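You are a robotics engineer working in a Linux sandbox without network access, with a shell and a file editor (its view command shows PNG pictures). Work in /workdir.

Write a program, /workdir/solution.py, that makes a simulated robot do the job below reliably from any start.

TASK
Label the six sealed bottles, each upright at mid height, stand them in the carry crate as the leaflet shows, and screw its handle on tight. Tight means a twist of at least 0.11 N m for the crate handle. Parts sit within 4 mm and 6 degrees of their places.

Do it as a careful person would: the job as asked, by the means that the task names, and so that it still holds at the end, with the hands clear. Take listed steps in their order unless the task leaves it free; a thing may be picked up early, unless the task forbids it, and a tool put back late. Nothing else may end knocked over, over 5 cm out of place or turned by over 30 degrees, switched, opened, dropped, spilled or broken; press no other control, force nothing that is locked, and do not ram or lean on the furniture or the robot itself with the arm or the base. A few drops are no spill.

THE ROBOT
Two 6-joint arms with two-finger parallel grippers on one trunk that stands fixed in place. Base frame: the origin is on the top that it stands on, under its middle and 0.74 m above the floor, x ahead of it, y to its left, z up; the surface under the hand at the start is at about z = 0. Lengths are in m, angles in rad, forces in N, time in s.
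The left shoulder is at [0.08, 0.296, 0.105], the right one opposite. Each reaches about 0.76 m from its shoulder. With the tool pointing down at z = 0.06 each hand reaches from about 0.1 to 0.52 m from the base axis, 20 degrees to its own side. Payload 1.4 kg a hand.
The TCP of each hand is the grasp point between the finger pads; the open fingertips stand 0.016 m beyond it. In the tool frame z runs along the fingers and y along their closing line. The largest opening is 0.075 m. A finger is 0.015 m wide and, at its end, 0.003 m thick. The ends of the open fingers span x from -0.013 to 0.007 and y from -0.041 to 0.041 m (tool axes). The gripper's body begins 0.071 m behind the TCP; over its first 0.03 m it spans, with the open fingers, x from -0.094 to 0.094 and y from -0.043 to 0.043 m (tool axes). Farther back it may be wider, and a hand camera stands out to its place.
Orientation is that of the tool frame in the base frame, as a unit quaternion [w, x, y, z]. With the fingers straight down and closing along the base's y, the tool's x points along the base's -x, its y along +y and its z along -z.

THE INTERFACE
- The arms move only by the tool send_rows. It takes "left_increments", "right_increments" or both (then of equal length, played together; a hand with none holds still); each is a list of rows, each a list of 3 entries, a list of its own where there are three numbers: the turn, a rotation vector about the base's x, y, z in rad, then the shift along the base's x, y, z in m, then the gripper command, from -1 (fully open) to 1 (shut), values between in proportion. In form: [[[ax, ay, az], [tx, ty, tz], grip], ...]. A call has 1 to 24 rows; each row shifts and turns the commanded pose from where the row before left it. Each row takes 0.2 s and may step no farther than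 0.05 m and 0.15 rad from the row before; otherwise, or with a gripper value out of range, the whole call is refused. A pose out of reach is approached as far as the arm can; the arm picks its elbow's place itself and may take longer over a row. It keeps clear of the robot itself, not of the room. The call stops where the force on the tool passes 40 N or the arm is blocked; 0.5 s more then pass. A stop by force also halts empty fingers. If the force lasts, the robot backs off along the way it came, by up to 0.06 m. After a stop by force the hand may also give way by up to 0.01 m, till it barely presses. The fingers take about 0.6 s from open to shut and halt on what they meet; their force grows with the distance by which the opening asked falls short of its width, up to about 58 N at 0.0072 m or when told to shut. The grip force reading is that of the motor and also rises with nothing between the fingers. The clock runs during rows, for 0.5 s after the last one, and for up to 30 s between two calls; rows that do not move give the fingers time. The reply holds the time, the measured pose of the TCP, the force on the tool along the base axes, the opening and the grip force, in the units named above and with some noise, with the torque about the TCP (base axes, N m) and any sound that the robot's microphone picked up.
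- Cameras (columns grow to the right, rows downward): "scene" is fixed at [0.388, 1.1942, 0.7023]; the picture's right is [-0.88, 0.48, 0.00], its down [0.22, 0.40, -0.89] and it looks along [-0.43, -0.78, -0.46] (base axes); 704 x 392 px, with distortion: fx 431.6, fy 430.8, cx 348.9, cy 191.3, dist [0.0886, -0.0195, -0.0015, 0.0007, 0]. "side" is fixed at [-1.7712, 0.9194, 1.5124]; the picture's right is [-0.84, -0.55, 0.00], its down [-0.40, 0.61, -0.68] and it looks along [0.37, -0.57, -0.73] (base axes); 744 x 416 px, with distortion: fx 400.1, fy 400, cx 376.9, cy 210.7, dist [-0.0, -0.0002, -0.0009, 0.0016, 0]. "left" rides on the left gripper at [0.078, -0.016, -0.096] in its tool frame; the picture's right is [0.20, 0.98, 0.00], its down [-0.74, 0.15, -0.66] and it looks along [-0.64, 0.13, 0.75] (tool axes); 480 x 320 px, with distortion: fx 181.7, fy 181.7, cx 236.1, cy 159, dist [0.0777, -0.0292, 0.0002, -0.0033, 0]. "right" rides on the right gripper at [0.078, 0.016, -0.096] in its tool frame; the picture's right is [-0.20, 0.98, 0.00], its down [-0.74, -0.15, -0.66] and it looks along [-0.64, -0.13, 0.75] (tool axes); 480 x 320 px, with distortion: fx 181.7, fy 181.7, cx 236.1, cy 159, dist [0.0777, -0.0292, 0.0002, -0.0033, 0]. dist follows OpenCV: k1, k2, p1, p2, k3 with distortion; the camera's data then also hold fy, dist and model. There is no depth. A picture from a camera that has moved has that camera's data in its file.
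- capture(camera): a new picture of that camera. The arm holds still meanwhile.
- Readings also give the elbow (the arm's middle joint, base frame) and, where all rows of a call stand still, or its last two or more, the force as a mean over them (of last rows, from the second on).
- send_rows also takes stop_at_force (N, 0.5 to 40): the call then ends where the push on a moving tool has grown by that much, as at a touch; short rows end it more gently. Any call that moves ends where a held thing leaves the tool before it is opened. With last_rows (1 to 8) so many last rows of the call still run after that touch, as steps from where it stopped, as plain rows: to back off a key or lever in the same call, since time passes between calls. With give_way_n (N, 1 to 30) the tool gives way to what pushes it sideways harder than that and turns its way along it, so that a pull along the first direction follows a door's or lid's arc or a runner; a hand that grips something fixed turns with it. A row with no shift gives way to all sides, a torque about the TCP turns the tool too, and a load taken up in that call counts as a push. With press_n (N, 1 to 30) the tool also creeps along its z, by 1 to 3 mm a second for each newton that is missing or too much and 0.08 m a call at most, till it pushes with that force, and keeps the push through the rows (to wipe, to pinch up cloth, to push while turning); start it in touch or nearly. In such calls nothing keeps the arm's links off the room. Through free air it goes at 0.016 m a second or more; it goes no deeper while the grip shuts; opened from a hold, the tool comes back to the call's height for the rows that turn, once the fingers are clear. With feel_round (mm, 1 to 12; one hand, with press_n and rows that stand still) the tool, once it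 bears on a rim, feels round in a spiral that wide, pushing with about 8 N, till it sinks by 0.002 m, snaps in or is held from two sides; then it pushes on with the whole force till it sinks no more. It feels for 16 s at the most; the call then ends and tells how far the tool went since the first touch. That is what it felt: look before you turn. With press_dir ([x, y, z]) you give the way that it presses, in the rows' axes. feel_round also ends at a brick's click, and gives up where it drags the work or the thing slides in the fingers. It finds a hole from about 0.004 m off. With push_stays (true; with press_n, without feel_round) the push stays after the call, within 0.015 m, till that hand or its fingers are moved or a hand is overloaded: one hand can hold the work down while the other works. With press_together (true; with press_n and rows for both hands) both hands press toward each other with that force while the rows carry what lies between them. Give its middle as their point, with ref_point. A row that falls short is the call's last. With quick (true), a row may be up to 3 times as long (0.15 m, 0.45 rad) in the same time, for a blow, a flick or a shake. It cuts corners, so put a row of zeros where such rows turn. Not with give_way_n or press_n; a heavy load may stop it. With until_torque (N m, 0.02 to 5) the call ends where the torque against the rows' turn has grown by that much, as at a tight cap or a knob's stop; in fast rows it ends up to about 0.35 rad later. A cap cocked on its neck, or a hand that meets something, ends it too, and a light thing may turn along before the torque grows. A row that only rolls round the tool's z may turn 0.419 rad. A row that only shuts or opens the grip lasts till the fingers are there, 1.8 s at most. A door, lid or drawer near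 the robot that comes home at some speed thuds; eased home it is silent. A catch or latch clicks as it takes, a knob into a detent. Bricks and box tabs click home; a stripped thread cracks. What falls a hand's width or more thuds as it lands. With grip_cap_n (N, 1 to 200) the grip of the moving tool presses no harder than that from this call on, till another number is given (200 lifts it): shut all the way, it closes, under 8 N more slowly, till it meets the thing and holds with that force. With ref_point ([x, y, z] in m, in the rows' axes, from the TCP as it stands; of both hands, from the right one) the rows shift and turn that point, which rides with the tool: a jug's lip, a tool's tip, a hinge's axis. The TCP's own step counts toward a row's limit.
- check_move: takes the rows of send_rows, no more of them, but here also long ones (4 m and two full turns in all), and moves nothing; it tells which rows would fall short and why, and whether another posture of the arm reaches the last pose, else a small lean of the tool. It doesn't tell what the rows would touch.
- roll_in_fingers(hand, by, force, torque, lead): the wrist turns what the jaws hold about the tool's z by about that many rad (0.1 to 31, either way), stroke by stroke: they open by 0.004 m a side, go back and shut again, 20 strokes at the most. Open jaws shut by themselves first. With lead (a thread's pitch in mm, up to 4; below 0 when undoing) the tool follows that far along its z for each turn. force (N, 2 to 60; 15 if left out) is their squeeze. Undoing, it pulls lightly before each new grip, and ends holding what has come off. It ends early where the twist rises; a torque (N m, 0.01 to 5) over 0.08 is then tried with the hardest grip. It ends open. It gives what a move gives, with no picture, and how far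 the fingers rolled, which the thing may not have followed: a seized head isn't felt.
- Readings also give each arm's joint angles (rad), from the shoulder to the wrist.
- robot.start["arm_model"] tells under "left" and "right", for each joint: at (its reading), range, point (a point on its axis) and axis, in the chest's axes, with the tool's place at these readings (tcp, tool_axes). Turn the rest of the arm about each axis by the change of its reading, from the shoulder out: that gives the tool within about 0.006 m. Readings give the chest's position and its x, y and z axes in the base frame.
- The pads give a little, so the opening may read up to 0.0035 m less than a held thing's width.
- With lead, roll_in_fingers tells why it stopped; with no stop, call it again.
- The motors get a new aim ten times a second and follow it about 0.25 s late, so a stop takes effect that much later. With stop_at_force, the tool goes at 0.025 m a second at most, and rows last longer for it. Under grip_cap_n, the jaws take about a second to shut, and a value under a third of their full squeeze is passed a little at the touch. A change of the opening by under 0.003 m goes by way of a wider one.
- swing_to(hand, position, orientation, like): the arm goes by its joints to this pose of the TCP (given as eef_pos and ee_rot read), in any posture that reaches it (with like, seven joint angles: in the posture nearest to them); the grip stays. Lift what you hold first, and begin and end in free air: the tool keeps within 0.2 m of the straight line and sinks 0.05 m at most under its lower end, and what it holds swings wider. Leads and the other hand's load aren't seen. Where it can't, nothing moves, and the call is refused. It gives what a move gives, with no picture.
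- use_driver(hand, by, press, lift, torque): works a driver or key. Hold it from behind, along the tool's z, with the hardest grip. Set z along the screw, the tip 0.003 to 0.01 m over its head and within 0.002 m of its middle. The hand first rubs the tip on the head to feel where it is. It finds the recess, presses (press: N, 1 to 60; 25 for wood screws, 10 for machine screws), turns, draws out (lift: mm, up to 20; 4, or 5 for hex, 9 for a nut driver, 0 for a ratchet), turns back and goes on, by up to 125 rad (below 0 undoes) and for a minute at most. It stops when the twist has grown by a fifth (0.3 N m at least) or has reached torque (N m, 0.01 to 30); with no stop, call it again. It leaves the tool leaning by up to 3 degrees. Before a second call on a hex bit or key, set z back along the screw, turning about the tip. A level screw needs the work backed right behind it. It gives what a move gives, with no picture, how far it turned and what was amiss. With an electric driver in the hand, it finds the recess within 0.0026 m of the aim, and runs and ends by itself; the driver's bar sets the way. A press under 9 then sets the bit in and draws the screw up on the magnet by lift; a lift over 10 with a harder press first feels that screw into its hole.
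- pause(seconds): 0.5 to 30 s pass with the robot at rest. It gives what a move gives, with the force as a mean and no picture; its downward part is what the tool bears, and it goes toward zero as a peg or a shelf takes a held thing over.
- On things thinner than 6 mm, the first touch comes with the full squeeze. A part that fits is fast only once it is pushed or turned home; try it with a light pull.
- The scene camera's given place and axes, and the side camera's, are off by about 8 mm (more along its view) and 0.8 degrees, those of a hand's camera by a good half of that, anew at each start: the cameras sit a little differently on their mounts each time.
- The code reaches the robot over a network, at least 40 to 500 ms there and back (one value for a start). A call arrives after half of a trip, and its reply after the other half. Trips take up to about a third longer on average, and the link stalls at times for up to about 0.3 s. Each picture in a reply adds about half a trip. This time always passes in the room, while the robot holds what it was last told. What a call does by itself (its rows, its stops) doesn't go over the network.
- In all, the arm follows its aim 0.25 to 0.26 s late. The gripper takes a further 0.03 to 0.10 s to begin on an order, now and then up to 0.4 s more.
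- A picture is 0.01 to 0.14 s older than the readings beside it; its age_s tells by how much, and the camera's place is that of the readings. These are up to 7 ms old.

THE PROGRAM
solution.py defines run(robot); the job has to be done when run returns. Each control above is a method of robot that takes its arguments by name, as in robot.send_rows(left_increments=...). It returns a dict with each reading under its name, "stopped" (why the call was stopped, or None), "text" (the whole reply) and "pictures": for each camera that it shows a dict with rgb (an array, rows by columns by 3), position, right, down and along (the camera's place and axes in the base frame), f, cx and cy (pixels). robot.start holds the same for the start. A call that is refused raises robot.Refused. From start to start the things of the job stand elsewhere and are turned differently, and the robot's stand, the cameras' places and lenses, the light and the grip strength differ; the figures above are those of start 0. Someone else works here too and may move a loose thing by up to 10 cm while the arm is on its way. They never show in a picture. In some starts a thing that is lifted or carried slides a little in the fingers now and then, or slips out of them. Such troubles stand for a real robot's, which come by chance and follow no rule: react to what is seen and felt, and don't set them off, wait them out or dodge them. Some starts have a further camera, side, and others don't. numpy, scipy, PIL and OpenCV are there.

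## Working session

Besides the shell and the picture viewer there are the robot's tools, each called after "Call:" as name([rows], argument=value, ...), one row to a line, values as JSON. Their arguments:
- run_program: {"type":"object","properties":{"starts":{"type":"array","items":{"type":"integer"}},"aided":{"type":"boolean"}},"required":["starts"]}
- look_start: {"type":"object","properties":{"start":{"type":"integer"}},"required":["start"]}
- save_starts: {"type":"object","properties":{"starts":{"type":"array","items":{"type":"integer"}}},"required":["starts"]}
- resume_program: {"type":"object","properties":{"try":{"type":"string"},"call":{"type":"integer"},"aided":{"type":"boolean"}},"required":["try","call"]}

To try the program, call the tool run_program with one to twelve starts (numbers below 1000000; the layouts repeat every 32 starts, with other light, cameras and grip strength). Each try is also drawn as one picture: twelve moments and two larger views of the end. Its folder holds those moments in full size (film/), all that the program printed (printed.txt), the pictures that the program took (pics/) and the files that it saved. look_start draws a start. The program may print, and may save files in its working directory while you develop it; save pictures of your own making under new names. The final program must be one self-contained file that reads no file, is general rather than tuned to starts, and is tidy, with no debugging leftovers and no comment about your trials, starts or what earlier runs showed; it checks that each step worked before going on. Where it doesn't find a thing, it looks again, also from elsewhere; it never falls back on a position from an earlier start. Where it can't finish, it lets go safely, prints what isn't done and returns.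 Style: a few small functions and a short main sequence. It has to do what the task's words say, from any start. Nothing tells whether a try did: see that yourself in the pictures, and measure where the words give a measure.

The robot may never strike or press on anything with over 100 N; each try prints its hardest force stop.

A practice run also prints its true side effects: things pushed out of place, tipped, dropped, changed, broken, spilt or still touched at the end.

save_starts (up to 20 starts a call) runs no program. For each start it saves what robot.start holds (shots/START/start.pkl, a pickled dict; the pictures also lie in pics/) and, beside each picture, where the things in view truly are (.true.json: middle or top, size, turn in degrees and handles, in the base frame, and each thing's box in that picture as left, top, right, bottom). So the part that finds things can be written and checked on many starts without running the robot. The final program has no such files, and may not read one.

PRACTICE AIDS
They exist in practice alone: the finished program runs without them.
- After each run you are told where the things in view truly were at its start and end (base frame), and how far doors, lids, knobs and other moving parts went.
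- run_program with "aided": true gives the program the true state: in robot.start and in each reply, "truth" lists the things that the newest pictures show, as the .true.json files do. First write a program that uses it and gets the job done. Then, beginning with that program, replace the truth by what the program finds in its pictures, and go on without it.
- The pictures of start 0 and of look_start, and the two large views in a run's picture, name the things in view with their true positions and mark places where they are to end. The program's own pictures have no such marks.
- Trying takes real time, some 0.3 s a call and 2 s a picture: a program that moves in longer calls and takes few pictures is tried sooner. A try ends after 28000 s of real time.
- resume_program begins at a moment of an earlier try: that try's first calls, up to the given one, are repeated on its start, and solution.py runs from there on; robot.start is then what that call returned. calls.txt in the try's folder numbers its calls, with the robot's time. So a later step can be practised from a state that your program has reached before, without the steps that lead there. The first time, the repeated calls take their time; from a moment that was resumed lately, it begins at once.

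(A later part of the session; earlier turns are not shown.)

```bash
cd /workdir; cat src/f_*.py src/g_*.py
```

```text
# ------------------------------------------------------------------ survey

OUTLOOKS = ([(a, 0.17, 32, 70) for a in (-65, -40, -10, 20, 50, 80)]
            + [(a, 0.17, 32, 0) for a in (75, 50, 25, -5, -35, -60)]
            + [(a, 0.17, 32, -70) for a in (-65, -35, -5, 25, 50)] + [(a, 0.27, 24, -95) for a in (-30, -60)])


class Table:
    """What the robot knows of the things on the table. A labelled bottle's x axis goes through its label."""

    def __init__(self):
        self.crate = self.rack = self.cradle = self.handle = self.stand = self.bare = self.bench = None
        self.bottles, self.slots, self.mounted, self.stalls = [], list(SLOTS), False, 0

    @property
    def tight(self):
        """Two strokes in a row on the handle have stalled."""
        return self.stalls >= 2

    def things(self, *without):
        things = [t for t in [self.crate, self.rack, self.cradle, self.handle, self.stand] + self.bottles
                  if t is not None and t not in without]
        return things + [Thing(LABEL, self.rack.pose @ slot) for slot in self.slots if self.rack in things]

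    def cell_of(self, bottle):
        misses = [np.linalg.norm((self.crate.pose @ cell)[:2, 3] - bottle.middle[:2]) for cell in CELLS]
        return int(np.argmin(misses)) if bottle.upright and min(misses) < 0.025 else None

    def loose(self):
        return [b for b in self.bottles if self.cell_of(b) is None]

    def crated(self):
        """The bottles in the crate, each with its cell."""
        return {b: CELLS[self.cell_of(b)] for b in self.bottles if self.cell_of(b) is not None}

    def cradled(self, bottle):
        return not bottle.upright and np.linalg.norm((bottle.middle - self.cradle.point(0.02))[:2]) < 0.035


def park_right_arm(robot):
    arm = Arm(robot, "right")
    arm.rise(0.24)
    arm.follow([arm.joints(shift(0, -2 * BASE[1]) @ tool_pose(polar(-30 * DEG, 0.22, 0.32), -30 * DEG, 42 * DEG))])


def look_round(arm, things, skew):
    """Pictures of the whole table from above the bottles."""
    views = []
    for angle, radius, pitch, roll in OUTLOOKS:
        angle = (angle + skew) * DEG
        arm.travel(arm.eased(tool_pose(polar(angle, radius, 0.24), angle, pitch * DEG, roll * DEG)), things)
        if not views:
            arm.open(OPEN)
        views.append(arm.look())
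    return views


def best_pose(view, thing, parts, poses, odds, others):
    """The number of the pose that a picture supports best; a bottle's colours count as well."""
    support = edge_support(view, parts, poses, others)
    if thing.shape is BOTTLE:
        support += 0.15 * (1 + bottle_evidence([view], [view.clear], thing.colour, poses))
    return np.argmax(support * odds)


def fit_thing(views, thing, others, parts=None):
    """The small move that brings a thing onto its image, and the share of its edges that are there."""
    parts, start = parts or [(thing.shape, np.eye(4))], np.zeros(6)
    if len(views) == 1:
        moves = lattice((-20, 20, 2), (-20, 20, 2), (-12, 12, 3))
        poses = np.tile(thing.pose, (len(moves), 1, 1))
        poses[:, :3, 3] += moves * MM
        start[:3] = MM * moves[best_pose(views[0], thing, parts, poses, 1 - ((moves / [63, 63, 35]) ** 2).sum(1), others)]
    spin = 1e-5 if thing.shape is BOTTLE and thing.upright else 0.08
    pose, hits = fit_edges(views, parts, lambda x: about(thing.middle, twist(x)) @ thing.pose, start,
                           [0.01, 0.01, 0.0015, 0.008, 0.008, spin], (4, 3, 2, 2, 1.5, 1.5), others)
    return pose @ inv(thing.pose), hits


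def level_part(move, point):
    """The part of a move that keeps a thing flat on the table."""
    return about(point, on_table(*(apply(move, point) - point)[:2], heading(move[:3, 0])))


def find_thing(top, shape, guesses, before, others, contents=(), height=0.0):
    """Fit a shape at each guessed pose, and at the one it had before; the best one counts."""
    poses = [pose @ shift(z=height) for pose in guesses(top, None if before is None else before.place)]
    if before is not None and shape is CRATE:
        poses = [pose if pose[:3, 0] @ before.pose[:3, 0] > 0 else pose @ turn(2, np.pi) for pose in poses]
    rated = []
    for k, pose in enumerate(poses if before is None else [before.pose] + poses):
        thing = Thing(shape, pose)
        move, hits = fit_thing(top.views, thing, others, [(shape, np.eye(4)), *contents])
        thing.pose = level_part(move, thing.middle) @ pose
        rated.append((hits * (1.2 if k == 0 else 1), thing))
    return max(rated, key=lambda pair: pair[0])[1]


def find_label(views, bottle, others, move=np.eye(4)):
    """Turn a bottle's x axis to its label. Gives the label's height on it, or None if none is in view."""
    spins, heights = np.meshgrid(np.arange(0, 360, 2) * DEG, np.arange(25, 126) * MM)
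    outward = np.c_[np.cos(spins).ravel(), np.sin(spins).ravel(), np.zeros(spins.size)]
    points = apply(move @ bottle.pose, 0.0252 * outward + np.outer(heights, [0, 0, 1]))
    outward, total, count = outward @ (move @ bottle.pose)[:3, :3].T, 0.0, 0.3
    for view in views:
        _, saturation, value = cv2.cvtColor(sample(view.smooth, view.project(points))[None], cv2.COLOR_RGB2HSV)[0].T
        seen = view.shows(points, others) * np.clip(5 * (unit(view.eye - points) * outward).sum(1) - 1, 0, 1)
        total, count = total + seen * np.clip(np.minimum((0.2 - saturation) / 0.08, (value - 50) / 30), -1, 1), count + seen
    unrolled = np.tile((total / count).reshape(spins.shape).astype(np.float32), 3)
    paper, margin = (cv2.blur(unrolled, size)[:, 180:360] for size in ((49, 41), (59, 51)))
    score = paper - 0.75 * margin
    best = np.clip(score - 0.96 * score.max(), 0, None)
    if score.max() < 0.25:
        return None
    bottle.pose, bottle.spin_known = bottle.pose @ turn(2, np.angle((best * np.exp(1j * spins)).sum())), True
    return (best * heights).sum() / best.sum()


def recognise(bottles, before):
    """Carry over what was known of the bottles to those seen now, nearest pairs first."""
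    pairs = sorted(((np.linalg.norm(new.middle - old.middle), i, j) for i, new in enumerate(bottles)
                    for j, old in enumerate(before) if new.colour == old.colour))
    while pairs:
        distance, i, j = pairs[0]
        new, old = bottles[i], before[j]
        new.labelled = old.labelled
        if old.spin_known and distance < 0.015 and new.pose[:3, 2] @ old.pose[:3, 2] > 0.9:
            new.pose, new.spin_known = shift(*(new.middle - old.middle)[:2]) @ old.pose, True
        pairs = [p for p in pairs if p[1] != i and p[2] != j]


def find_all(views, table):
    """Find everything in the views. Bottles that were in the crate stay there, wherever it is."""
    top, cells = Overhead(views), table.crated()
    table.crate = find_thing(top, CRATE, crate_guesses, table.crate, [], [(BOTTLE, cell) for cell in cells.values()])
    for bottle, cell in cells.items():
        bottle.pose = table.crate.pose @ cell
    loose = find_bottles(top, list(cells))
    if len(loose) + len(cells) < 6:
        raise Setback("a bottle is out of sight")
    recognise(loose, [b for b in table.bottles if b not in cells])
    table.bottles = bottles = loose + list(cells)
    table.cradle = find_thing(top, CRADLE, cradle_guesses, table.cradle, bottles)
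    table.rack = find_thing(top, RACK, rack_guesses, table.rack, bottles)
    if table.rack.pose[0, 0] > 0:
        table.rack.pose = table.rack.pose @ turn(2, np.pi)
    white = [top.hue("white", 0.045, (-8, 8), (-8, 8))[np.unravel_index(
        np.linalg.norm(GRID - (table.rack.pose @ slot)[:2, 3], axis=2).argmin(), GRID.shape[:2])] for slot in SLOTS]
    table.slots = [SLOTS[k] for k in np.argsort(white)[sum(b.labelled for b in bottles):]]
    if table.mounted:
        bar = patch((-26, 26), (-4, 4)) + [0, 0, 0.147]
        table.handle.pose = max((on_table(*table.crate.place[:2], yaw) @ shift(z=table.handle.place[2]) for yaw in HALF_TURN),
                                key=lambda pose: sum(share(view, "red", apply(pose, bar)) for view in views))
    else:
        table.handle = find_thing(top, HANDLE, handle_guesses, table.handle, bottles, height=0.01)
        table.stand = Thing(STAND, on_table(*table.handle.place[:2]))
    for bottle in loose:
        if not bottle.upright:
            bottle.pose[2, 3] = 0.043 if table.cradled(bottle) else 0.025
        move, _ = fit_thing(views, bottle, table.things(bottle))
        bottle.pose = level_part(move, bottle.middle) @ bottle.pose
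        if bottle.labelled:
            find_label(views, bottle, table.things(bottle))
    bare = top.level(0.0)["table"] > 0.2
    for bottle in bottles:
        bare |= bottle.distance(np.dstack([GRID, np.full(bare.shape, 0.025)])) < 0.02
    table.bare = cv2.distanceTransform(cv2.medianBlur(bare.astype(np.uint8), 5), cv2.DIST_L2, 5) * CELL


def survey(arm, table, skew):
    """Look at the whole table and find everything anew."""
    views = look_round(arm, table.things(), skew)
    arm.offsets, arm.mount = calibrate(views)
    arm.base = base_error(arm.offsets)
    find_all(views, table)


def in_hand(arm, view):
    """What the hand holds, in the base frame."""
    return [] if arm.load is None else [Thing(arm.load.shape, view.tool @ arm.load.pose)]


def locate(arm, view, thing, others, parts=None):
    """Find a thing near its place in a close picture. Gives the move that brings planned poses along."""
    others = others + in_hand(arm, view)
    move, hits = fit_thing([view], thing, others, parts)
    if hits < 0.3 or share(view, "table", apply(move @ thing.pose, thing.shape.bulk[0].core()), others) > 0.35:
        raise Setback("a thing is not where it was")
    thing.pose = level_part(move, thing.middle) @ thing.pose
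    return move


def check_load(arm, view):
    """Measure how the held thing sits in the fingers; it may have slid, or swung about their closing line.

    Gives the move, in tool axes, that makes up for it.
    """
    load, before = arm.load, arm.load.pose
    shape, start, spans = load.shape, np.zeros(6), (8, 5, 3, 2, 1.5)
    if shape is BOTTLE:
        facing_eye = turn(2, heading(apply(inv(view.tool @ before), view.eye)))
        shape = Shape(shape.solids, shape.bulk, [carried(facing_eye, CLOSE_EDGES)], shape.soft)
    parts = [(shape, np.eye(4))]
    if shape is not LABEL:
        slips = lattice((-12, 14, 2), (-6, 24, 2), (-15, 15, 1.5))
        moves = np.insert(slips, [1, 2, 3], 0, 1) * [MM, 0, MM, 0, DEG, 0]
        poses = view.tool @ np.array([twist(move) for move in moves]) @ before
        start = moves[best_pose(view, load.thing, parts, poses, 1 - ((slips / [40, 70, 40]) ** 2).sum(1), [])]
        spans = spans[2:]
    pose, _ = fit_edges([view], parts, lambda x: view.tool @ twist(start + x) @ before, np.zeros(6),
                        [0.002, 0.0005, 0.0015, 0.008, 0.04, 1e-5], spans)
    load.pose = inv(view.tool) @ pose
    return before @ inv(load.pose)
# ----------------------------------------------------------------- bottles

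WIDE, BODY_GAP, LOOSE, CAP_GAP = 0.066, 0.0485, 0.046, 0.032
FIRM, LIGHT = 60, 10
HANG = 11 * DEG
ASIDE = np.array([0, 20, -20, 40, -40, 60, -60, 80, -80, 100, -100]) * DEG


def as_load(thing, grip, pose=None):
    """A thing as the tool will hold it: its pose in tool axes."""
    return Plan(thing=thing, shape=thing.shape, pose=inv(grip) @ (thing.pose if pose is None else pose))


def pick_plan(arm, bottle, grip, pitch=None):
    """The way to a standing bottle's cap and up with it; backward, it sets a bottle down."""
    ready, lifted, load = arm.eased(grip @ shift(z=-0.045)), arm.eased(shift(z=0.02) @ grip), as_load(bottle, grip)
    return Plan(act=pick_up, bottle=bottle, ready=ready, grip=grip, lifted=lifted, load=load, pitch=pitch,
                legs=[([ready, grip], WIDE, None), ([lifted], CAP_GAP, load)])


def pick_plans(arm, bottle, pitches, turns=ASIDE):
    cap = bottle.point(z=CAP_HEIGHT)
    return (pick_plan(arm, bottle, tool_pose(cap, bearing(cap) + aside, pitch * DEG), pitch)
            for pitch in pitches for aside in turns)


def go_to(arm, table, pose, gap=None, *without):
    """Travel to a pose and take a picture there. The fingers take their opening on the way."""
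    if gap is not None:
        arm.jaws, arm.gap = 1 - 2 * gap / OPEN, max(gap, arm.gap)
    arm.travel(pose, table.things(*without))
    return arm.look()


def pick_up(arm, table, plan):
    bottle = plan.bottle
    view = go_to(arm, table, plan.ready, WIDE)
    move = locate(arm, view, bottle, table.things(bottle))
    arm.settle(move @ plan.grip)
    arm.take(plan.load, CAP_GAP, FIRM, [arm.eased(move @ plan.lifted)])


def arc(bottom, yaw, angle):
    """Where the cap is when a bottle leans by an angle toward yaw."""
    return bottom + CAP_HEIGHT * np.array([np.sin(angle) * np.cos(yaw), np.sin(angle) * np.sin(yaw), np.cos(angle)])


def raise_plan(arm, bottle, way, first, last):
    """Lift a lying bottle by its cap, so that it swings down between the fingers.

    The hand faces the way the cap points (1) or against it (-1); its pitch goes from first to last.
    """
    yaw = heading(bottle.pose[:3, 2])
    facing_yaw = yaw if way > 0 else yaw + np.pi
    grip = tool_pose(bottle.point(z=CAP_HEIGHT) + [0, 0, 0.001], facing_yaw, first)
    path = [arm.eased(tool_pose(arc(bottle.place, yaw, angle * DEG) + [0, 0, up], facing_yaw, pitch))
            for angle, up, pitch in zip((78, 66, 54, 42, 38, 38), (0.005,) * 4 + (0.02, 0.04), np.linspace(first, last, 6))]
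    hanging = about(bottle.point(z=CAP_HEIGHT), turn(2, yaw) @ turn(1, HANG - np.pi / 2) @ turn(2, -yaw)) @ bottle.pose
    load = as_load(bottle, tool_pose(bottle.point(z=CAP_HEIGHT), facing_yaw, last), hanging)
    ready = arm.eased(shift(z=0.055) @ grip)
    return Plan(act=raise_up, bottle=bottle, ready=ready, grip=grip, path=path, load=load,
                legs=[([ready, grip], LOOSE + 0.008, None), (path, CAP_GAP, None), (path[-1:], CAP_GAP, load)])


def raise_plans(arm, bottle):
    options = [(1, 10, 5), (1, 10, 10), (1, 0, 5), (1, 20, 15), (1, 0, -2), (1, 25, 25), (1, -10, -5),
               (-1, 22, 26), (-1, 32, 32), (-1, 15, 20)]
    return (raise_plan(arm, bottle, way, first * DEG, last * DEG) for way, first, last in options)


def raise_up(arm, table, plan):
    bottle = plan.bottle
    view = go_to(arm, table, plan.ready, LOOSE + 0.008)
    move = locate(arm, view, bottle, table.things(bottle, table.cradle))
    arm.settle(move @ plan.grip)
    arm.take(plan.load, CAP_GAP, LIGHT, [arm.eased(level_part(move, bottle.middle) @ T) for T in plan.path], 0.01)
    arm.squeeze(FIRM)


def lying_in(cradle):
    return Thing(BOTTLE, cradle.pose @ shift(-0.063, 0, 0.043) @ turn(1, np.pi / 2))


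def carry_plan(arm, bottle, cradle, way, pitch):
    """Take a lying bottle round its body and lay it in the cradle as it is."""
    grip, place = (tool_pose(b.point(z=height) + [0, 0, 0.002], heading(way * b.pose[:3, 2]), pitch)
                   for b, height in ((bottle, 0.062), (lying_in(cradle), 0.066)))
    ready, hover, load = arm.eased(shift(z=0.06) @ grip), arm.eased(shift(z=0.05) @ place), as_load(bottle, grip)
    return Plan(act=carry_to_cradle, bottle=bottle, ready=ready, grip=grip, hover=hover, place=place, load=load,
                legs=[([ready, grip], OPEN, None), ([ready, hover], BODY_GAP, load), ([place], 0.064, None)])


def carry_to_cradle(arm, table, plan):
    bottle = plan.bottle
    view = go_to(arm, table, plan.ready, OPEN)
    move = locate(arm, view, bottle, table.things(bottle))
    arm.settle(move @ plan.grip)
    arm.take(plan.load, BODY_GAP, 35, [move @ shift(z=0.012) @ plan.grip, move @ plan.ready])
    view = go_to(arm, table, plan.hover, None, bottle)
    move = locate(arm, view, table.cradle, table.things(bottle, table.cradle))
    arm.settle(move @ shift(z=0.012) @ plan.place, 0.002)
    arm.glide(move @ shift(z=-0.005) @ plan.place, step=0.004)
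    bottle.pose, bottle.spin_known = lying_in(table.cradle).pose, False
    arm.open(0.064)
    arm.glide(move @ plan.hover, step=0.012)


def free_spots(arm, table, bottle, avoid):
    """Places where a bottle can stand, the roomy ones out of the hand's way first."""
    spots = np.array([polar(angle, radius, 0) for radius in np.arange(0.18, 0.47, 0.02)
                      for angle in np.arange(-80 * DEG, 110 * DEG, 0.02 / radius)])
    room = np.min([np.minimum(t.distance(spots + [0, 0, 0.005]), t.distance(spots + [0, 0, 0.03]))
                   for t in table.things(bottle) + [TRUNK, PEDESTAL]], 0) - 0.025
    way = np.ones(len(spots))
    for poses, gap, load in avoid:
        for ball in all_balls(arm, poses, gap, load):
            if ball[2] - ball[3] < 0.17:
                way = np.minimum(way, np.linalg.norm(spots[:, :2] - ball[:2], axis=1) - ball[3] - 0.025)
    radius = np.linalg.norm(spots[:, :2] - BASE, axis=1)
    cost = (3 * np.maximum(0.04 - room, 0) + 3 * np.maximum(0.04 - way, 0) + np.maximum(abs(radius - 0.25) - 0.04, 0)
            + np.maximum(0.17 - np.linalg.norm(spots - table.crate.place, axis=1), 0) + 0.1 * np.minimum(room, 0.1))
    fits = (room > 0.018) & (way > 0.012) & (sample(table.bare, (spots[:, :2] - GRID[0, 0]) / CELL) > 0.04)
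    return spots[fits][np.argsort(cost[fits])]


def all_balls(arm, poses, gap, load):
    """The balls (x, y, z, radius) that cover arm and hand at some poses."""
    frames = arm.frames([arm.joints(T) for T in poses])
    return np.vstack([np.c_[apply(T, balls[:, :3]), balls[:, 3]]
                      for balls, link in zip(ARM_BALLS + [hand_balls(gap, load)], frames) for T in link])


def stand_plans(arm, table, bottle, avoid):
    """Ways to stand the held bottle on the table, turned so that it can be taken straight to the crate."""
    upright = inv(arm.load.pose)
    spots = free_spots(arm, table, bottle, avoid)
    for patient in (True, False):
        for spot in spots[:60] if patient else spots:
            def plan_for(aside):
                stood = Thing(BOTTLE, on_table(*spot[:2], bearing(spot) + aside - facing(upright)), bottle.colour)
                if bottle.spin_known:
                    regrip = wrap(grip_yaw(table, stood) - bearing(spot))
                    return max(abs(aside), abs(regrip)), stood, regrip
                return abs(aside - (ASIDE.max() if bottle.labelled else 0)), stood, 0.0

            for _, stood, regrip in sorted(map(plan_for, ASIDE), key=lambda p: p[0])[:3 if patient else None]:
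                plan = pick_plan(arm, stood, stood.pose @ upright)
                if patient:
                    plan.legs += next(pick_plans(arm, stood, [CRATE_PITCH], [np.clip(regrip, -1.6, 1.6)])).legs
                yield plan


def stand_down(arm, table, bottle, avoid=()):
    """Stand the held bottle on a free spot, out of the way of the legs to avoid."""
    others = table.things(bottle)
    plan = choose(arm, stand_plans(arm, table, bottle, avoid), others)
    if plan is None:
        raise Setback("no room to stand a bottle")
    check_load(arm, go_to(arm, table, plan.lifted, None, bottle))
    grip = arm.eased(plan.bottle.pose @ inv(arm.load.pose), plan.bottle.place, 8 * DEG)
    arm.settle(arm.eased(shift(z=0.008) @ grip), 0.003)
    arm.glide(shift(z=-0.005) @ grip, step=0.004)
    bottle.pose = plan.bottle.pose
    arm.open(WIDE)
    arm.glide(plan.ready, step=0.012)
    view = arm.look()
    move = locate(arm, view, bottle, others)
    if bottle.labelled:
        find_label([view], bottle, others, move @ inv(level_part(move, plan.bottle.middle)))
        if not bottle.spin_known:
            raise Setback("a label is out of sight")


def set_down_if_slid(arm, table, view):
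    """Measure the held bottle. If too little of its cap is left between the fingers, stand it down and tell so."""
    check_load(arm, view)
    slid = inv(arm.load.pose)[2, 3] > CAP_HEIGHT + 0.009
    if slid:
        stand_down(arm, table, arm.load.thing)
    return slid


def fetch_plans(arm, table, bottle):
    """All ways to take a bottle from where it is."""
    if bottle.upright:
        yield from pick_plans(arm, bottle, (20, 30, 40, 48, 55))
        return
    if not any(map(table.cradled, table.bottles)):
        yield from (carry_plan(arm, bottle, table.cradle, way, pitch * DEG) for way in SIGNS for pitch in (5, -5, 15, -12))
    yield from raise_plans(arm, bottle)


def move_bottle(arm, table, bottles, avoid=()):
    """Put one of some bottles somewhere else. Tells whether one could be got at."""
    for bottle in bottles:
        plan = choose(arm, fetch_plans(arm, table, bottle), table.things(bottle), 0.001)
        if plan:
            plan.act(arm, table, plan)
            if arm.load:
                stand_down(arm, table, bottle, avoid)
            return True
    return False


def clear_round(arm, table, bottle, avoid=()):
    """Move a bottle that is in the way of the hand that comes for another one. Tells whether it did."""
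    loose = [b for b in table.loose() if b is not bottle]
    plan = choose(arm, fetch_plans(arm, table, bottle), table.things(bottle, *loose), -0.008)
    in_way = [b for b in loose if room_for(arm, plan.legs, [b]) < AMPLE] if plan else []
    return bool(in_way) and move_bottle(arm, table, in_way, plan.legs + list(avoid))


def plan_with_room(arm, table, plans, without, avoid=()):
    """Choose a plan. If loose bottles are in the way of all good ones, move one aside instead and give None."""
    loose = [b for b in table.loose() if b not in without]
    fixed, plans = table.things(*without, *loose), list(plans)
    best = choose(arm, plans, fixed, -0.008)
    if best is None:
        raise Setback("a place is out of reach")
    plan = choose(arm, (p for p in plans if room_for(arm, p.legs, loose) > 0.008), fixed, best.room - 0.004)
    in_way = [b for b in loose if room_for(arm, best.legs, [b]) < AMPLE]
    return plan or (None if move_bottle(arm, table, in_way, best.legs + list(avoid)) else best)
```

```bash
cd /workdir; cat src/h_*.py src/i_*.py src/j_*.py src/k_*.py
```

```text
# ------------------------------------------------------------------ labels

LABEL_GAP = 0.0368


def lay_plan(arm, cradle, load, lean, sway, last):
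    """Rest the held bottle's bottom on the cradle's end stop, then let its cap turn in the fingers as it sinks."""
    pivot, yaw = cradle.point(-0.063, 0, 0.035), heading(cradle.pose[:3, 0])
    first, cap = np.arctan2(-load.pose[0, 2], -load.pose[2, 2]) - lean, apply(load.pose, [0, 0, CAP_HEIGHT])

    def pose(t):
        bottom = cradle.pose @ shift(-0.063, 0, 0.031) @ turn(1, lean + t * (np.pi / 2 - lean)) @ shift(0.003 * t - 0.011)
        T = tool_pose(apply(bottom, [0, 0, CAP_HEIGHT]), yaw, first + t * (last - first)) @ shift(*-cap)
        return arm.eased(T, pivot, sway)

    touch, *path = map(pose, np.arange(7) / 6)
    hover, clear = arm.eased(shift(z=0.022) @ touch, most=14 * DEG), shift(z=0.06) @ path[-1]
    return Plan(angles=(lean, sway, last), hover=hover, touch=touch, path=path, clear=clear,
                legs=[([hover, touch], CAP_GAP, load), (path, CAP_GAP, None), ([path[-1], clear], LOOSE, None)])


def lay_plans(arm, cradle, load):
    return (lay_plan(arm, cradle, load, lean * DEG, sway * DEG, last * DEG)
            for sway, lean, last in product((0, 8, 16, 24), (28, 35, 21, 42), (10, 20, 0)))


def lay_in_cradle(arm, table, bottle, plan):
    view = go_to(arm, table, plan.hover, None, bottle)
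    if set_down_if_slid(arm, table, view):
        return
    plan = lay_plan(arm, table.cradle, arm.load, *plan.angles)
    move = locate(arm, view, table.cradle, table.things(bottle, table.cradle))
    arm.settle(arm.eased(move @ shift(z=0.014) @ plan.touch), 0.002)
    arm.glide(move @ plan.touch, step=0.004)
    arm.squeeze(12)
    arm.glide(*(move @ T for T in plan.path), step=0.008)
    bottle.pose = lying_in(table.cradle).pose
    arm.open(LOOSE)
    arm.glide(move @ plan.clear)


def label_grip(crown, pitch):
    """The tool's pose for the label whose crown is at a pose; the fingertips hold its two edges."""
    return crown @ tool_pose([0, 0, -0.008], np.pi / 2, pitch) @ shift(z=-0.009)


def label_plan(arm, table, bottle, slot, pitch):
    """From a place on the rack to the middle of the bottle in the cradle, with the label's top toward the cap."""
    grip = label_grip(table.rack.pose @ slot, pitch)
    crown = on_table(*bottle.point(z=LABEL_HEIGHT)[:2], heading(bottle.pose[:3, 2]) - np.pi / 2) @ shift(z=0.0682)
    drop, press = shift(z=0.0105) @ label_grip(crown, pitch), shift(z=0.0135) @ label_grip(crown, min(pitch, 5 * DEG))
    near, ready = arm.eased(shift(z=0.02) @ grip), arm.eased(shift(z=0.045) @ grip)
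    hover, over = shift(z=0.035) @ drop, shift(z=0.035) @ press
    look = shift(*0.075 * bottle.pose[:3, 2]) @ hover
    return Plan(slot=slot, ready=ready, near=near, grip=grip, look=look, drop=drop, over=over, press=press,
                legs=[([ready, near, grip], 0.049, None), ([look, hover, drop], LOOSE, None), ([over, press], 0.015, None)])


def label_plans(arm, table, bottle):
    slots = sorted(table.slots, key=lambda slot: reach(apply(table.rack.pose, slot[:3, 3])))
    return (label_plan(arm, table, bottle, slot, pitch * DEG) for slot in slots for pitch in (5, -3, 13, 21, -10, 29, 37))


def take_label(arm, table, plan):
    view = go_to(arm, table, plan.ready, 0.049)
    parts = [(LABEL, plan.slot), (RACK, np.eye(4))] + [(LABEL, slot) for slot in table.slots if slot is not plan.slot]
    label = Thing(LABEL, table.rack.pose @ plan.slot)
    move = locate(arm, view, table.rack, table.things(table.rack), parts)
    arm.settle(move @ plan.near)
    arm.creep(move @ plan.grip)
    arm.take(as_load(label, plan.grip), LABEL_GAP, 5, [move @ plan.near, move @ plan.ready])
    table.slots = [slot for slot in table.slots if slot is not plan.slot]


def stick_label(arm, table, bottle, plan):
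    """Set the label on the bottle, press it down with the fingertips and check where it sits."""
    others = table.things(bottle, table.cradle)
    view = go_to(arm, table, plan.look)
    slip = check_load(arm, view)
    move = locate(arm, view, bottle, others)
    drop = move @ plan.drop @ slip
    arm.settle(shift(z=0.012) @ drop, 0.0008)
    arm.creep(drop)
    arm.open(0.045)
    bottle.labelled = True
    arm.glide(move @ plan.over, step=0.01)
    arm.open(0.015)
    arm.settle(move @ shift(z=0.012) @ plan.press, 0.002)
    arm.glide(move @ shift(z=-0.016) @ plan.press, step=0.004)
    arm.glide(move @ plan.over, step=0.01)
    arm.open(WIDE)
    view, before = arm.look(), bottle.middle
    move = locate(arm, view, bottle, others)
    height = find_label([view], bottle, others, move @ inv(level_part(move, before)))
    if height is None:
        raise Setback("the label is not on the bottle")
    print(f"label stuck {1000 * height:.0f} mm above the bottom")


def laying_grips(arm, cradle):
    """The pitches of a cap grip from which a bottle can be laid in the cradle, each with some ways to do so."""
    loads = {pitch: as_load(Thing(BOTTLE, np.eye(4)), tool_pose([0, 0, CAP_HEIGHT], 0, pitch * DEG))
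             for pitch in (30, 37, 44, 23)}
    lays = {pitch: list(islice((p for p in lay_plans(arm, cradle, load) if room_for(arm, p.legs, []) > 0), 12))
            for pitch, load in loads.items()}
    return {pitch: plans for pitch, plans in lays.items() if plans}


def bench_legs(arm, table, grips):
    """What the hand sweeps over the cradle and the rack while it labels a bottle."""
    lying, bare = lying_in(table.cradle), table.things(table.cradle, table.rack, *table.bottles)
    plans = [choose(arm, plans, bare, -1) for plans in (sum(grips.values(), []), raise_plans(arm, lying))]
    plans += [choose(arm, (p for p in label_plans(arm, table, lying) if p.slot is slot), bare) for slot in table.slots]
    return [leg for plan in plans if plan for leg in plan.legs]


def cradle_next(arm, table, bare, grips, bench):
    """Lay one of the bare bottles in the cradle; those that lie, or stand in the way, go first."""
    bare = sorted(bare, key=lambda b: (b.upright, min(room_for(arm, bench, [b]), AMPLE), reach(b.middle)))
    for bottle in bare:
        if not bottle.upright and (move_bottle(arm, table, [bottle], bench) or clear_round(arm, table, bottle, bench)):
            return
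        pick = bottle.upright and choose(arm, pick_plans(arm, bottle, grips), table.things(bottle))
        if pick:
            lay = plan_with_room(arm, table, grips[pick.pitch], [bottle, table.cradle], bench)
            if lay:
                pick_up(arm, table, pick)
                lay_in_cradle(arm, table, bottle, lay)
            return
    if not move_bottle(arm, table, bare, bench) and not any(clear_round(arm, table, b, bench) for b in bare):
        raise Setback("no bare bottle can be got at")


def labelling_step(arm, table):
    """Do the next piece of the labelling. Tells whether there was one."""
    bottle = next((b for b in table.bottles if table.cradled(b)), None)
    bare = [b for b in table.bottles if not b.labelled]
    if bottle is None and not bare:
        return False
    if bottle is None or table.bench is None:
        grips = laying_grips(arm, table.cradle)
        table.bench = bench_legs(arm, table, grips)
    bench = table.bench if bare else []
    if bottle is None:
        cradle_next(arm, table, bare, grips, bench)
    elif bottle.labelled:
        plan = plan_with_room(arm, table, raise_plans(arm, bottle), [bottle, table.cradle], bench)
        if plan:
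            raise_up(arm, table, plan)
            stand_down(arm, table, bottle, bench)
    else:
        plan = plan_with_room(arm, table, label_plans(arm, table, bottle), [bottle, table.cradle, table.rack], bench)
        if plan:
            take_label(arm, table, plan)
            stick_label(arm, table, bottle, plan)
    return True
# ------------------------------------------------------------------- crate

CRATE_PITCH = 15
# A bottle's way into a cell: its bottom's shift toward the side it leans to and its height (mm), its lean (degrees).
ENTRY = [(-5, 74, 15), (-5, 54, 15), (-5, 45, 15), (-5, 39, 15), (4, 35, 15), (3, 27, 8), (1, 17, 4), (0, 8, 2), (0, 0, 0)]
# How far (mm) the hand may trail each of the later ones before the bottle counts as stuck.
TRAIL = (7, 7, 7.5, 11, 13, 13, 11)
RETRIES = np.array([[0, 0], [0, 4], [0, -4], [-7, 0], [7, 0], [-5, 6], [-5, -6], [5, 6], [5, -6]]) * MM


def row_of(table, colour):
    """The numbers of the cells for a colour. Amber takes the row toward the robot, unless a row is begun."""
    begun = [(table.cell_of(b) < 3) == (b.colour == "amber") for b in table.bottles if table.cell_of(b) is not None]
    amber_first = begun[0] if begun else table.crate.pose[0, 1] < 0
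    return range(3) if amber_first == (colour == "amber") else range(3, 6)


def grip_yaw(table, bottle):
    """From where to grip a standing bottle so that its label looks outward when the hand faces the crate."""
    cell = table.crate.pose @ CELLS[row_of(table, bottle.colour)[1]]
    return bearing(cell[:3, 3]) + heading(bottle.pose[:3, 0]) - heading(cell[:3, 0])


def way_in(arm, cell, side, load):
    """The tool's poses for the ENTRY into a cell; the low edge of the leaning bottom finds the opening."""
    frame = shift(*cell[:3, 3]) @ turn(2, side)
    upright = inv(frame) @ cell @ inv(load.pose)
    return [arm.eased(frame @ shift(s * MM, 0, z * MM) @ turn(1, lean * DEG) @ upright,
                      apply(frame, [0, 0, max(z * MM, 0.03)]), 4 * DEG) for s, z, lean in ENTRY]


def entry_plan(arm, cell, pitch, aside, side):
    """Bring a bottle to a cell from a side; its grip has a pitch and is turned aside from facing the cell."""
    cap = apply(cell, [0, 0, CAP_HEIGHT])
    load = as_load(Thing(BOTTLE, cell), tool_pose(cap, bearing(cap) + aside, pitch))
    path = way_in(arm, cell, side, load)
    look = arm.eased(shift(0.07 * np.cos(side), 0.07 * np.sin(side)) @ path[0])
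    clear = arm.eased(path[-1] @ shift(z=-0.045))
    return Plan(cell=cell, side=side, look=look, load=load,
                legs=[([look], CAP_GAP, load), (path[::2], CAP_GAP, None), ([path[-1], clear], 0.042, None)])


def open_sides(table, cell):
    """The directions in which no crated bottle stands beside a cell, those toward the arm first."""
    gaps = np.array([b.place - cell[:3, 3] for b in table.crated()] + [[1, 1, 0]])[:, :2]
    for side in bearing(cell[:3, 3]) + np.pi + ASIDE * 1.25:
        lane = np.outer(np.arange(0, 0.1, 0.01), [np.cos(side), np.sin(side)])
        if np.linalg.norm(gaps[:, None] - lane, axis=2).min() > 0.054:
            yield side


def crate_plans(arm, table, bottles, number):
    """Ways to take one of some standing bottles to a cell with its label outward."""
    cell, fixed = table.crate.pose @ CELLS[number], table.things(table.crate, *table.loose())
    for pitch, aside in product((CRATE_PITCH, 19, 24), ASIDE[:7] * 0.75):
        entries = (entry_plan(arm, cell, pitch * DEG, aside, side) for side in open_sides(table, cell))
        for entry in islice((e for e in entries if room_for(arm, e.legs, fixed) > 0.005), 2):
            for bottle in bottles:
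                pick = pick_plan(arm, bottle, bottle.pose @ inv(entry.load.pose))
                if arm.reaches(pick.ready, pick.grip, pick.lifted):
                    yield Plan(pick=pick, entry=entry, number=number, legs=pick.legs + entry.legs)


def lower_in(arm, path):
    """Go down a way in with a light shiver. If the bottle sticks, go back up and tell so."""
    for k, trail in enumerate(TRAIL, 1):
        poses = straight(path[k - 1], path[k], 0.002)
        arm.play([arm.joints(T) + 0.3 * SHIVER * (-1) ** n for n, T in enumerate(poses)] + [arm.joints(path[k])])
        if arm.pose[2, 3] - path[k][2, 3] > trail * MM:
            arm.glide(*path[k - 1::-1], step=0.006)
            return False
    return True


def put_in_crate(arm, table, plan):
    bottle, entry = plan.pick.bottle, plan.entry
    for attempt, offset in enumerate(RETRIES):
        if attempt % 3 == 0:
            if attempt:
                arm.glide(entry.look, step=0.01)
            view = arm.look() if attempt else go_to(arm, table, entry.look, None, bottle)
            if set_down_if_slid(arm, table, view):
                return
            cell = table.crate.pose @ CELLS[plan.number]
            cell = locate_crate(arm, view, table) @ cell
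        path = way_in(arm, shift(*apply(turn(2, entry.side), [*offset, 0])) @ cell, entry.side, arm.load)
        arm.glide(path[0], step=0.01)
        arm.settle(path[1], 0.001)
        if lower_in(arm, path[1:]):
            break
    else:
        arm.glide(path[0], entry.look, step=0.01)
        raise Setback("the bottle does not go into its cell")
    arm.glide(shift(z=-0.003) @ path[-1], step=0.004)
    bottle.pose = table.crate.pose @ CELLS[plan.number]
    arm.open(0.042)
    arm.glide(arm.eased(path[-1] @ shift(z=-0.045)), step=0.01)


def locate_crate(arm, view, table):
    """Locate the crate together with the bottles in it."""
    crated = table.crated()
    others = table.things(table.crate, arm.load.thing, *crated)
    move = locate(arm, view, table.crate, others, [(CRATE, np.eye(4))] + [(BOTTLE, cell) for cell in crated.values()])
    for bottle, cell in crated.items():
        bottle.pose = table.crate.pose @ cell
    return move


def crating_step(arm, table):
    """Do the next piece of filling the crate, far cells first. Tells whether there was one."""
    taken = [table.cell_of(b) for b in table.bottles]
    empty = [n for n in range(6) if n not in taken]
    if not empty:
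        return False
    number = max(empty, key=lambda n: reach((table.crate.pose @ CELLS[n])[:3, 3]))
    bottles = [b for b in table.loose() if number in row_of(table, b.colour)]
    bottles.sort(key=lambda b: np.linalg.norm(b.middle - table.crate.place))
    blocked = []
    for plan in crate_plans(arm, table, [b for b in bottles if b.upright and b.spin_known], number):
        if room_for(arm, plan.pick.legs, table.things(*table.loose())) > 0.002:
            plan.in_way = [b for b in table.loose() if b is not plan.pick.bottle and room_for(arm, plan.legs, [b]) < 0.007]
            if not plan.in_way:
                pick_up(arm, table, plan.pick)
                put_in_crate(arm, table, plan)
                return True
            blocked.append(plan)
    plan = min(blocked, key=lambda p: len(p.in_way), default=Plan(in_way=[], legs=[]))
    if not move_bottle(arm, table, plan.in_way + bottles, plan.legs):
        raise Setback("no bottle can be got at")
    return True
# ------------------------------------------------------------------ handle

BAR, ENGAGED = 0.147, 0.052
FORK, STROKE, SLACK = 0.028, 100 * DEG, 20 * DEG
TWIST, PRY, SAG = 0.2, 6.0, 0.0025
PECKS = np.array(sorted(([3.2 * i + 1.6 * j, 2.8 * j, 0] for i in range(-5, 6) for j in range(-3, 4)),
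                        key=lambda offset: np.hypot(offset[0], 1.2 * offset[1]))) * MM


def way_to_stud(arm, crate, load, yaw):
    """The tool's poses that lower the held handle's foot toward the stud; high up the handle may lean."""
    feet = [crate.point(z=height) for height in (0.18, 0.155, 0.13, 0.11, 0.09, 0.07)]
    return [arm.eased(shift(*foot) @ turn(2, yaw) @ inv(load.pose), foot, max(0.0, 4 * (foot[2] - 0.08))) for foot in feet]


def mount_plan(arm, table, quarter, slack, pitch, side):
    """Grip the bar across or by its ends, draw the handle from its stand and lower it between the rows."""
    handle, crate = table.handle, table.crate
    bar, gap = handle.point(z=BAR), (0.045, OPEN)[quarter % 2]
    turned = about(bar, turn(2, slack)) @ handle.pose
    grip = tool_pose(bar, heading(turned[:3, 0]) + quarter * np.pi / 2, pitch)
    load, width = as_load(handle, grip, turned), (0.015, 0.058)[quarter % 2]
    ready, drawn = arm.eased(shift(z=0.03) @ grip @ shift(z=-0.02)), shift(z=0.034) @ grip
    lifted = arm.eased(shift(z=0.02) @ drawn)
    yaw, back = bearing(crate.place) - quarter * np.pi / 2, bearing(crate.place) + side
    path = way_to_stud(arm, crate, load, yaw)
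    look = arm.eased(shift(-0.135 * np.cos(back), -0.135 * np.sin(back), 0.01) @ path[-1])
    return Plan(ready=ready, grip=grip, drawn=drawn, lifted=lifted, look=look, yaw=yaw, load=load, gap=gap, width=width,
                legs=[([ready, grip], gap, None), ([drawn], width, None), ([lifted, look, path[0]], width, load),
                      (path, width, None)])


def mount_plans(arm, table):
    handle = table.handle
    quarters = sorted(range(4), key=lambda q: abs(wrap(heading(handle.pose[:3, 0]) + q * np.pi / 2 - bearing(handle.place))))
    for slack, pitch, quarter, side in product((0, 15, -15), (24, 30, 37, 44, 52, 60), quarters[:2], (0, 25, -25)):
        yield mount_plan(arm, table, quarter, slack * DEG, pitch * DEG, side * DEG)


def take_handle(arm, table, plan):
    handle = table.handle
    view = go_to(arm, table, plan.ready, plan.gap)
    move = locate(arm, view, handle, table.things(handle))
    arm.settle(move @ plan.grip)
    arm.take(plan.load, plan.width, 40, [move @ plan.drawn, arm.eased(move @ plan.lifted)], 0.004)


def sink(arm, hover, depth):
    """Lower the tool gently from a pose. Tells how far it really got."""
    arm.play([arm.joints(shift(z=-t * depth) @ hover) + 0.15 * SHIVER * (-1) ** k
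              for k, t in enumerate(np.minimum(np.arange(1, 11) / 7, 1))] + [arm.joints(shift(z=-depth) @ hover)])
    return hover[2, 3] - arm.pose[2, 3]


def peck(arm, hover, offsets, deepest):
    """Lower the held handle here and there, till its foot goes in, but not too deep. Tells whether it did."""
    for offset in offsets:
        top = shift(*offset) @ hover
        arm.settle(top, 0.001, 2)
        depth = sink(arm, top, 0.017)
        if depth > 0.0115:
            depth = sink(arm, shift(z=-0.017) @ top, 0.013) + 0.017
            if depth < deepest:
                arm.glide(shift(z=-depth) @ top, step=0.004)
                return True
        arm.glide(top, step=0.008)
    return False


def feel_for_stud(arm, table, plan, offsets):
    """The handle's foot sinks a little on the stud, more when it slips over it, most on the bridge beside it."""
    handle, crate = table.handle, table.crate
    view = go_to(arm, table, plan.look, None, handle)
    check_load(arm, view)
    path = way_to_stud(arm, crate, arm.load, plan.yaw)
    move = shift(*SAG * unit(crate.place - [*BASE, 0])) @ locate_crate(arm, view, table)
    path = [arm.eased(move @ T) for T in path]
    along = crate.pose[:3, 0] * np.sign(crate.pose[:3, 0] @ path[-1][:3, 2])
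    beside = [arm.eased(shift(*-0.028 * along) @ T) for T in path]
    arm.travel(beside[0], table.things(handle))
    arm.glide(*beside[1:], step=0.008)
    arm.settle(beside[-1], 0.002)
    bridge = sink(arm, beside[-1], 0.033)
    arm.glide(beside[-1], step=0.008)
    found = peck(arm, shift(z=0.023 - bridge) @ path[-1], apply(turn(2, heading(along)), offsets), 0.0216)
    if not found:
        arm.glide(*beside[::-1], step=0.008)
    return found


def mount_handle(arm, table, plan):
    if not any(feel_for_stud(arm, table, plan, PECKS[:count] + [x * MM, y * MM, 0])
               for count, x, y in ((19, 0, 0), (19, 1.6, 0.9), (31, 1.6, -0.9))):
        raise Setback("the handle does not go onto its stud")
    table.handle.pose = on_table(*table.crate.place[:2], heading((arm.pose @ arm.load.pose)[:3, 0])) @ shift(z=ENGAGED)
    table.mounted = True
    arm.open(plan.gap)
    arm.glide(arm.eased(shift(z=0.045) @ arm.target), step=0.008)


def stroke_plan(arm, handle, pitch):
    """The half-open fingers straddle the bar and turn it clockwise, like a fork."""
    bar = handle.point(z=BAR + 0.001)
    across = wrap(2 * (bearing(bar) - heading(handle.pose[:3, 0]) + 30 * DEG)) / 2 - 30 * DEG
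    first = max(np.arctan2(np.sin(across) * np.cos(pitch), np.cos(across)), -STROKE)
    poses = [tool_pose(bar, bearing(bar), pitch, roll) for roll in np.linspace(first, STROKE, 5)]
    over = [arm.eased(shift(z=0.045) @ T) for T in (poses[0], poses[-1])]
    return Plan(pitch=pitch, first=first, entry=poses[0], over=over[0], legs=[(poses + over, 0.045, None)])


def turn_bar(arm, entry, angle):
    """Roll the hand slowly by an angle. Tells whether it stalled: the twist rose, or the bar pries the fingers apart."""
    for part in np.array_split(np.arange(0.02, angle, 0.02), int(angle / 0.48) + 1):
        stopped = arm.play([arm.joints(entry @ turn(2, roll)) for roll in part], until_torque=TWIST)
        if stopped or arm.grip_force > PRY:
            return not stopped or "torque" in stopped
    return False


def tighten(arm, table):
    """One stroke on the handle."""
    handle = table.handle
    plan = choose(arm, (stroke_plan(arm, handle, pitch * DEG) for pitch in (18, 22, 27, 32, 38)), table.things(handle), -0.004)
    if plan is None:
        raise Setback("the handle is out of reach")
    move = locate(arm, go_to(arm, table, plan.over, 0.045), handle, table.bottles)
    plan = stroke_plan(arm, handle, plan.pitch)
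    entry = shift(z=apply(move, handle.middle)[2] - handle.middle[2]) @ plan.entry
    arm.settle(entry, 0.002)
    arm.open(FORK)
    table.stalls = table.stalls + 1 if turn_bar(arm, entry, STROKE - plan.first) else 0
    handle.pose[:3, :3] = turn(2, heading(np.cross(arm.pose[:3, 1], [0, 0, 1])) + SLACK)[:3, :3]
    arm.open(0.045)
    arm.glide(arm.eased(shift(z=0.045) @ arm.target), step=0.015)


def handle_step(arm, table):
    """Do the next piece of screwing on the handle. Tells whether there was one."""
    if table.tight:
        return False
    if not table.mounted:
        plan = choose(arm, mount_plans(arm, table), table.things(table.handle), 0.001)
        if plan is None:
            raise Setback("the handle cannot be got at")
        take_handle(arm, table, plan)
        mount_handle(arm, table, plan)
    else:
        tighten(arm, table)
    return True
# -------------------------------------------------------------------- main

def put_back(arm, table):
    """Return what the hand holds to where it was taken from."""
    load = arm.load
    check_load(arm, go_to(arm, table, load.way[-1], None, load.thing))
    *down, home = (arm.eased(T @ load.first @ inv(load.pose)) for T in load.way[::-1])
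    arm.glide(*down, step=0.008)
    if load.shape is not HANDLE:
        arm.settle(down[-1])
        arm.glide(shift(z=-0.002) @ home, step=0.004)
    elif not peck(arm, shift(z=0.004) @ down[-1], PECKS[:19], np.inf):
        raise Setback("the handle does not go back into its stand")
    arm.open(load.gap)


def back_off(arm):
    clear = arm.eased(shift(z=0.045) @ arm.target)
    if arm.reaches(clear):
        arm.glide(clear, step=0.008)


def let_go(arm, table):
    """After a setback: set down what the hand still holds, open it and draw it back."""
    load = arm.load
    if load is not None and abs(arm.gap - load.width) < 0.005:
        back_off(arm)
        if load.shape is BOTTLE and not load.thing.upright and load.width < 0.04:
            stand_down(arm, table, load.thing)
        else:
            put_back(arm, table)
    else:
        arm.open(min(arm.gap + 0.012, OPEN))
    back_off(arm)


def attempt(action, *arguments):
    """Tells whether an action went through."""
    try:
        action(*arguments)
        return True
    except Setback as trouble:
        print(f"setback: {trouble}")
        return False


def work(arm, table, skew, budget):
    survey(arm, table, skew)
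    for _ in budget:
        if not (labelling_step(arm, table) or crating_step(arm, table) or handle_step(arm, table)):
            return


def report(table):
    missing = {"bottles to label": 6 - sum(b.labelled for b in table.bottles), "bottles to crate": 6 - len(table.crated()),
               "handle to screw tight": int(not table.tight)}
    print("not done: " + ", ".join(f"{n} {what}" for what, n in missing.items() if n) if any(missing.values()) else "done")


def run(robot):
    park_right_arm(robot)
    arm, table = Arm(robot, "left"), Table()
    arm.rise(0.24)
    budget = iter(range(100))
    for skew in (0, 6, -6, 3, -3, 9, -9, 0):
        if attempt(work, arm, table, skew, budget):
            break
        if not attempt(let_go, arm, table):
            attempt(let_go, arm, table)
    attempt(arm.travel, fk(HIGHWAY + [-60 * DEG, 0, 0, 0, 0, 0]), table.things())
    report(table)
```

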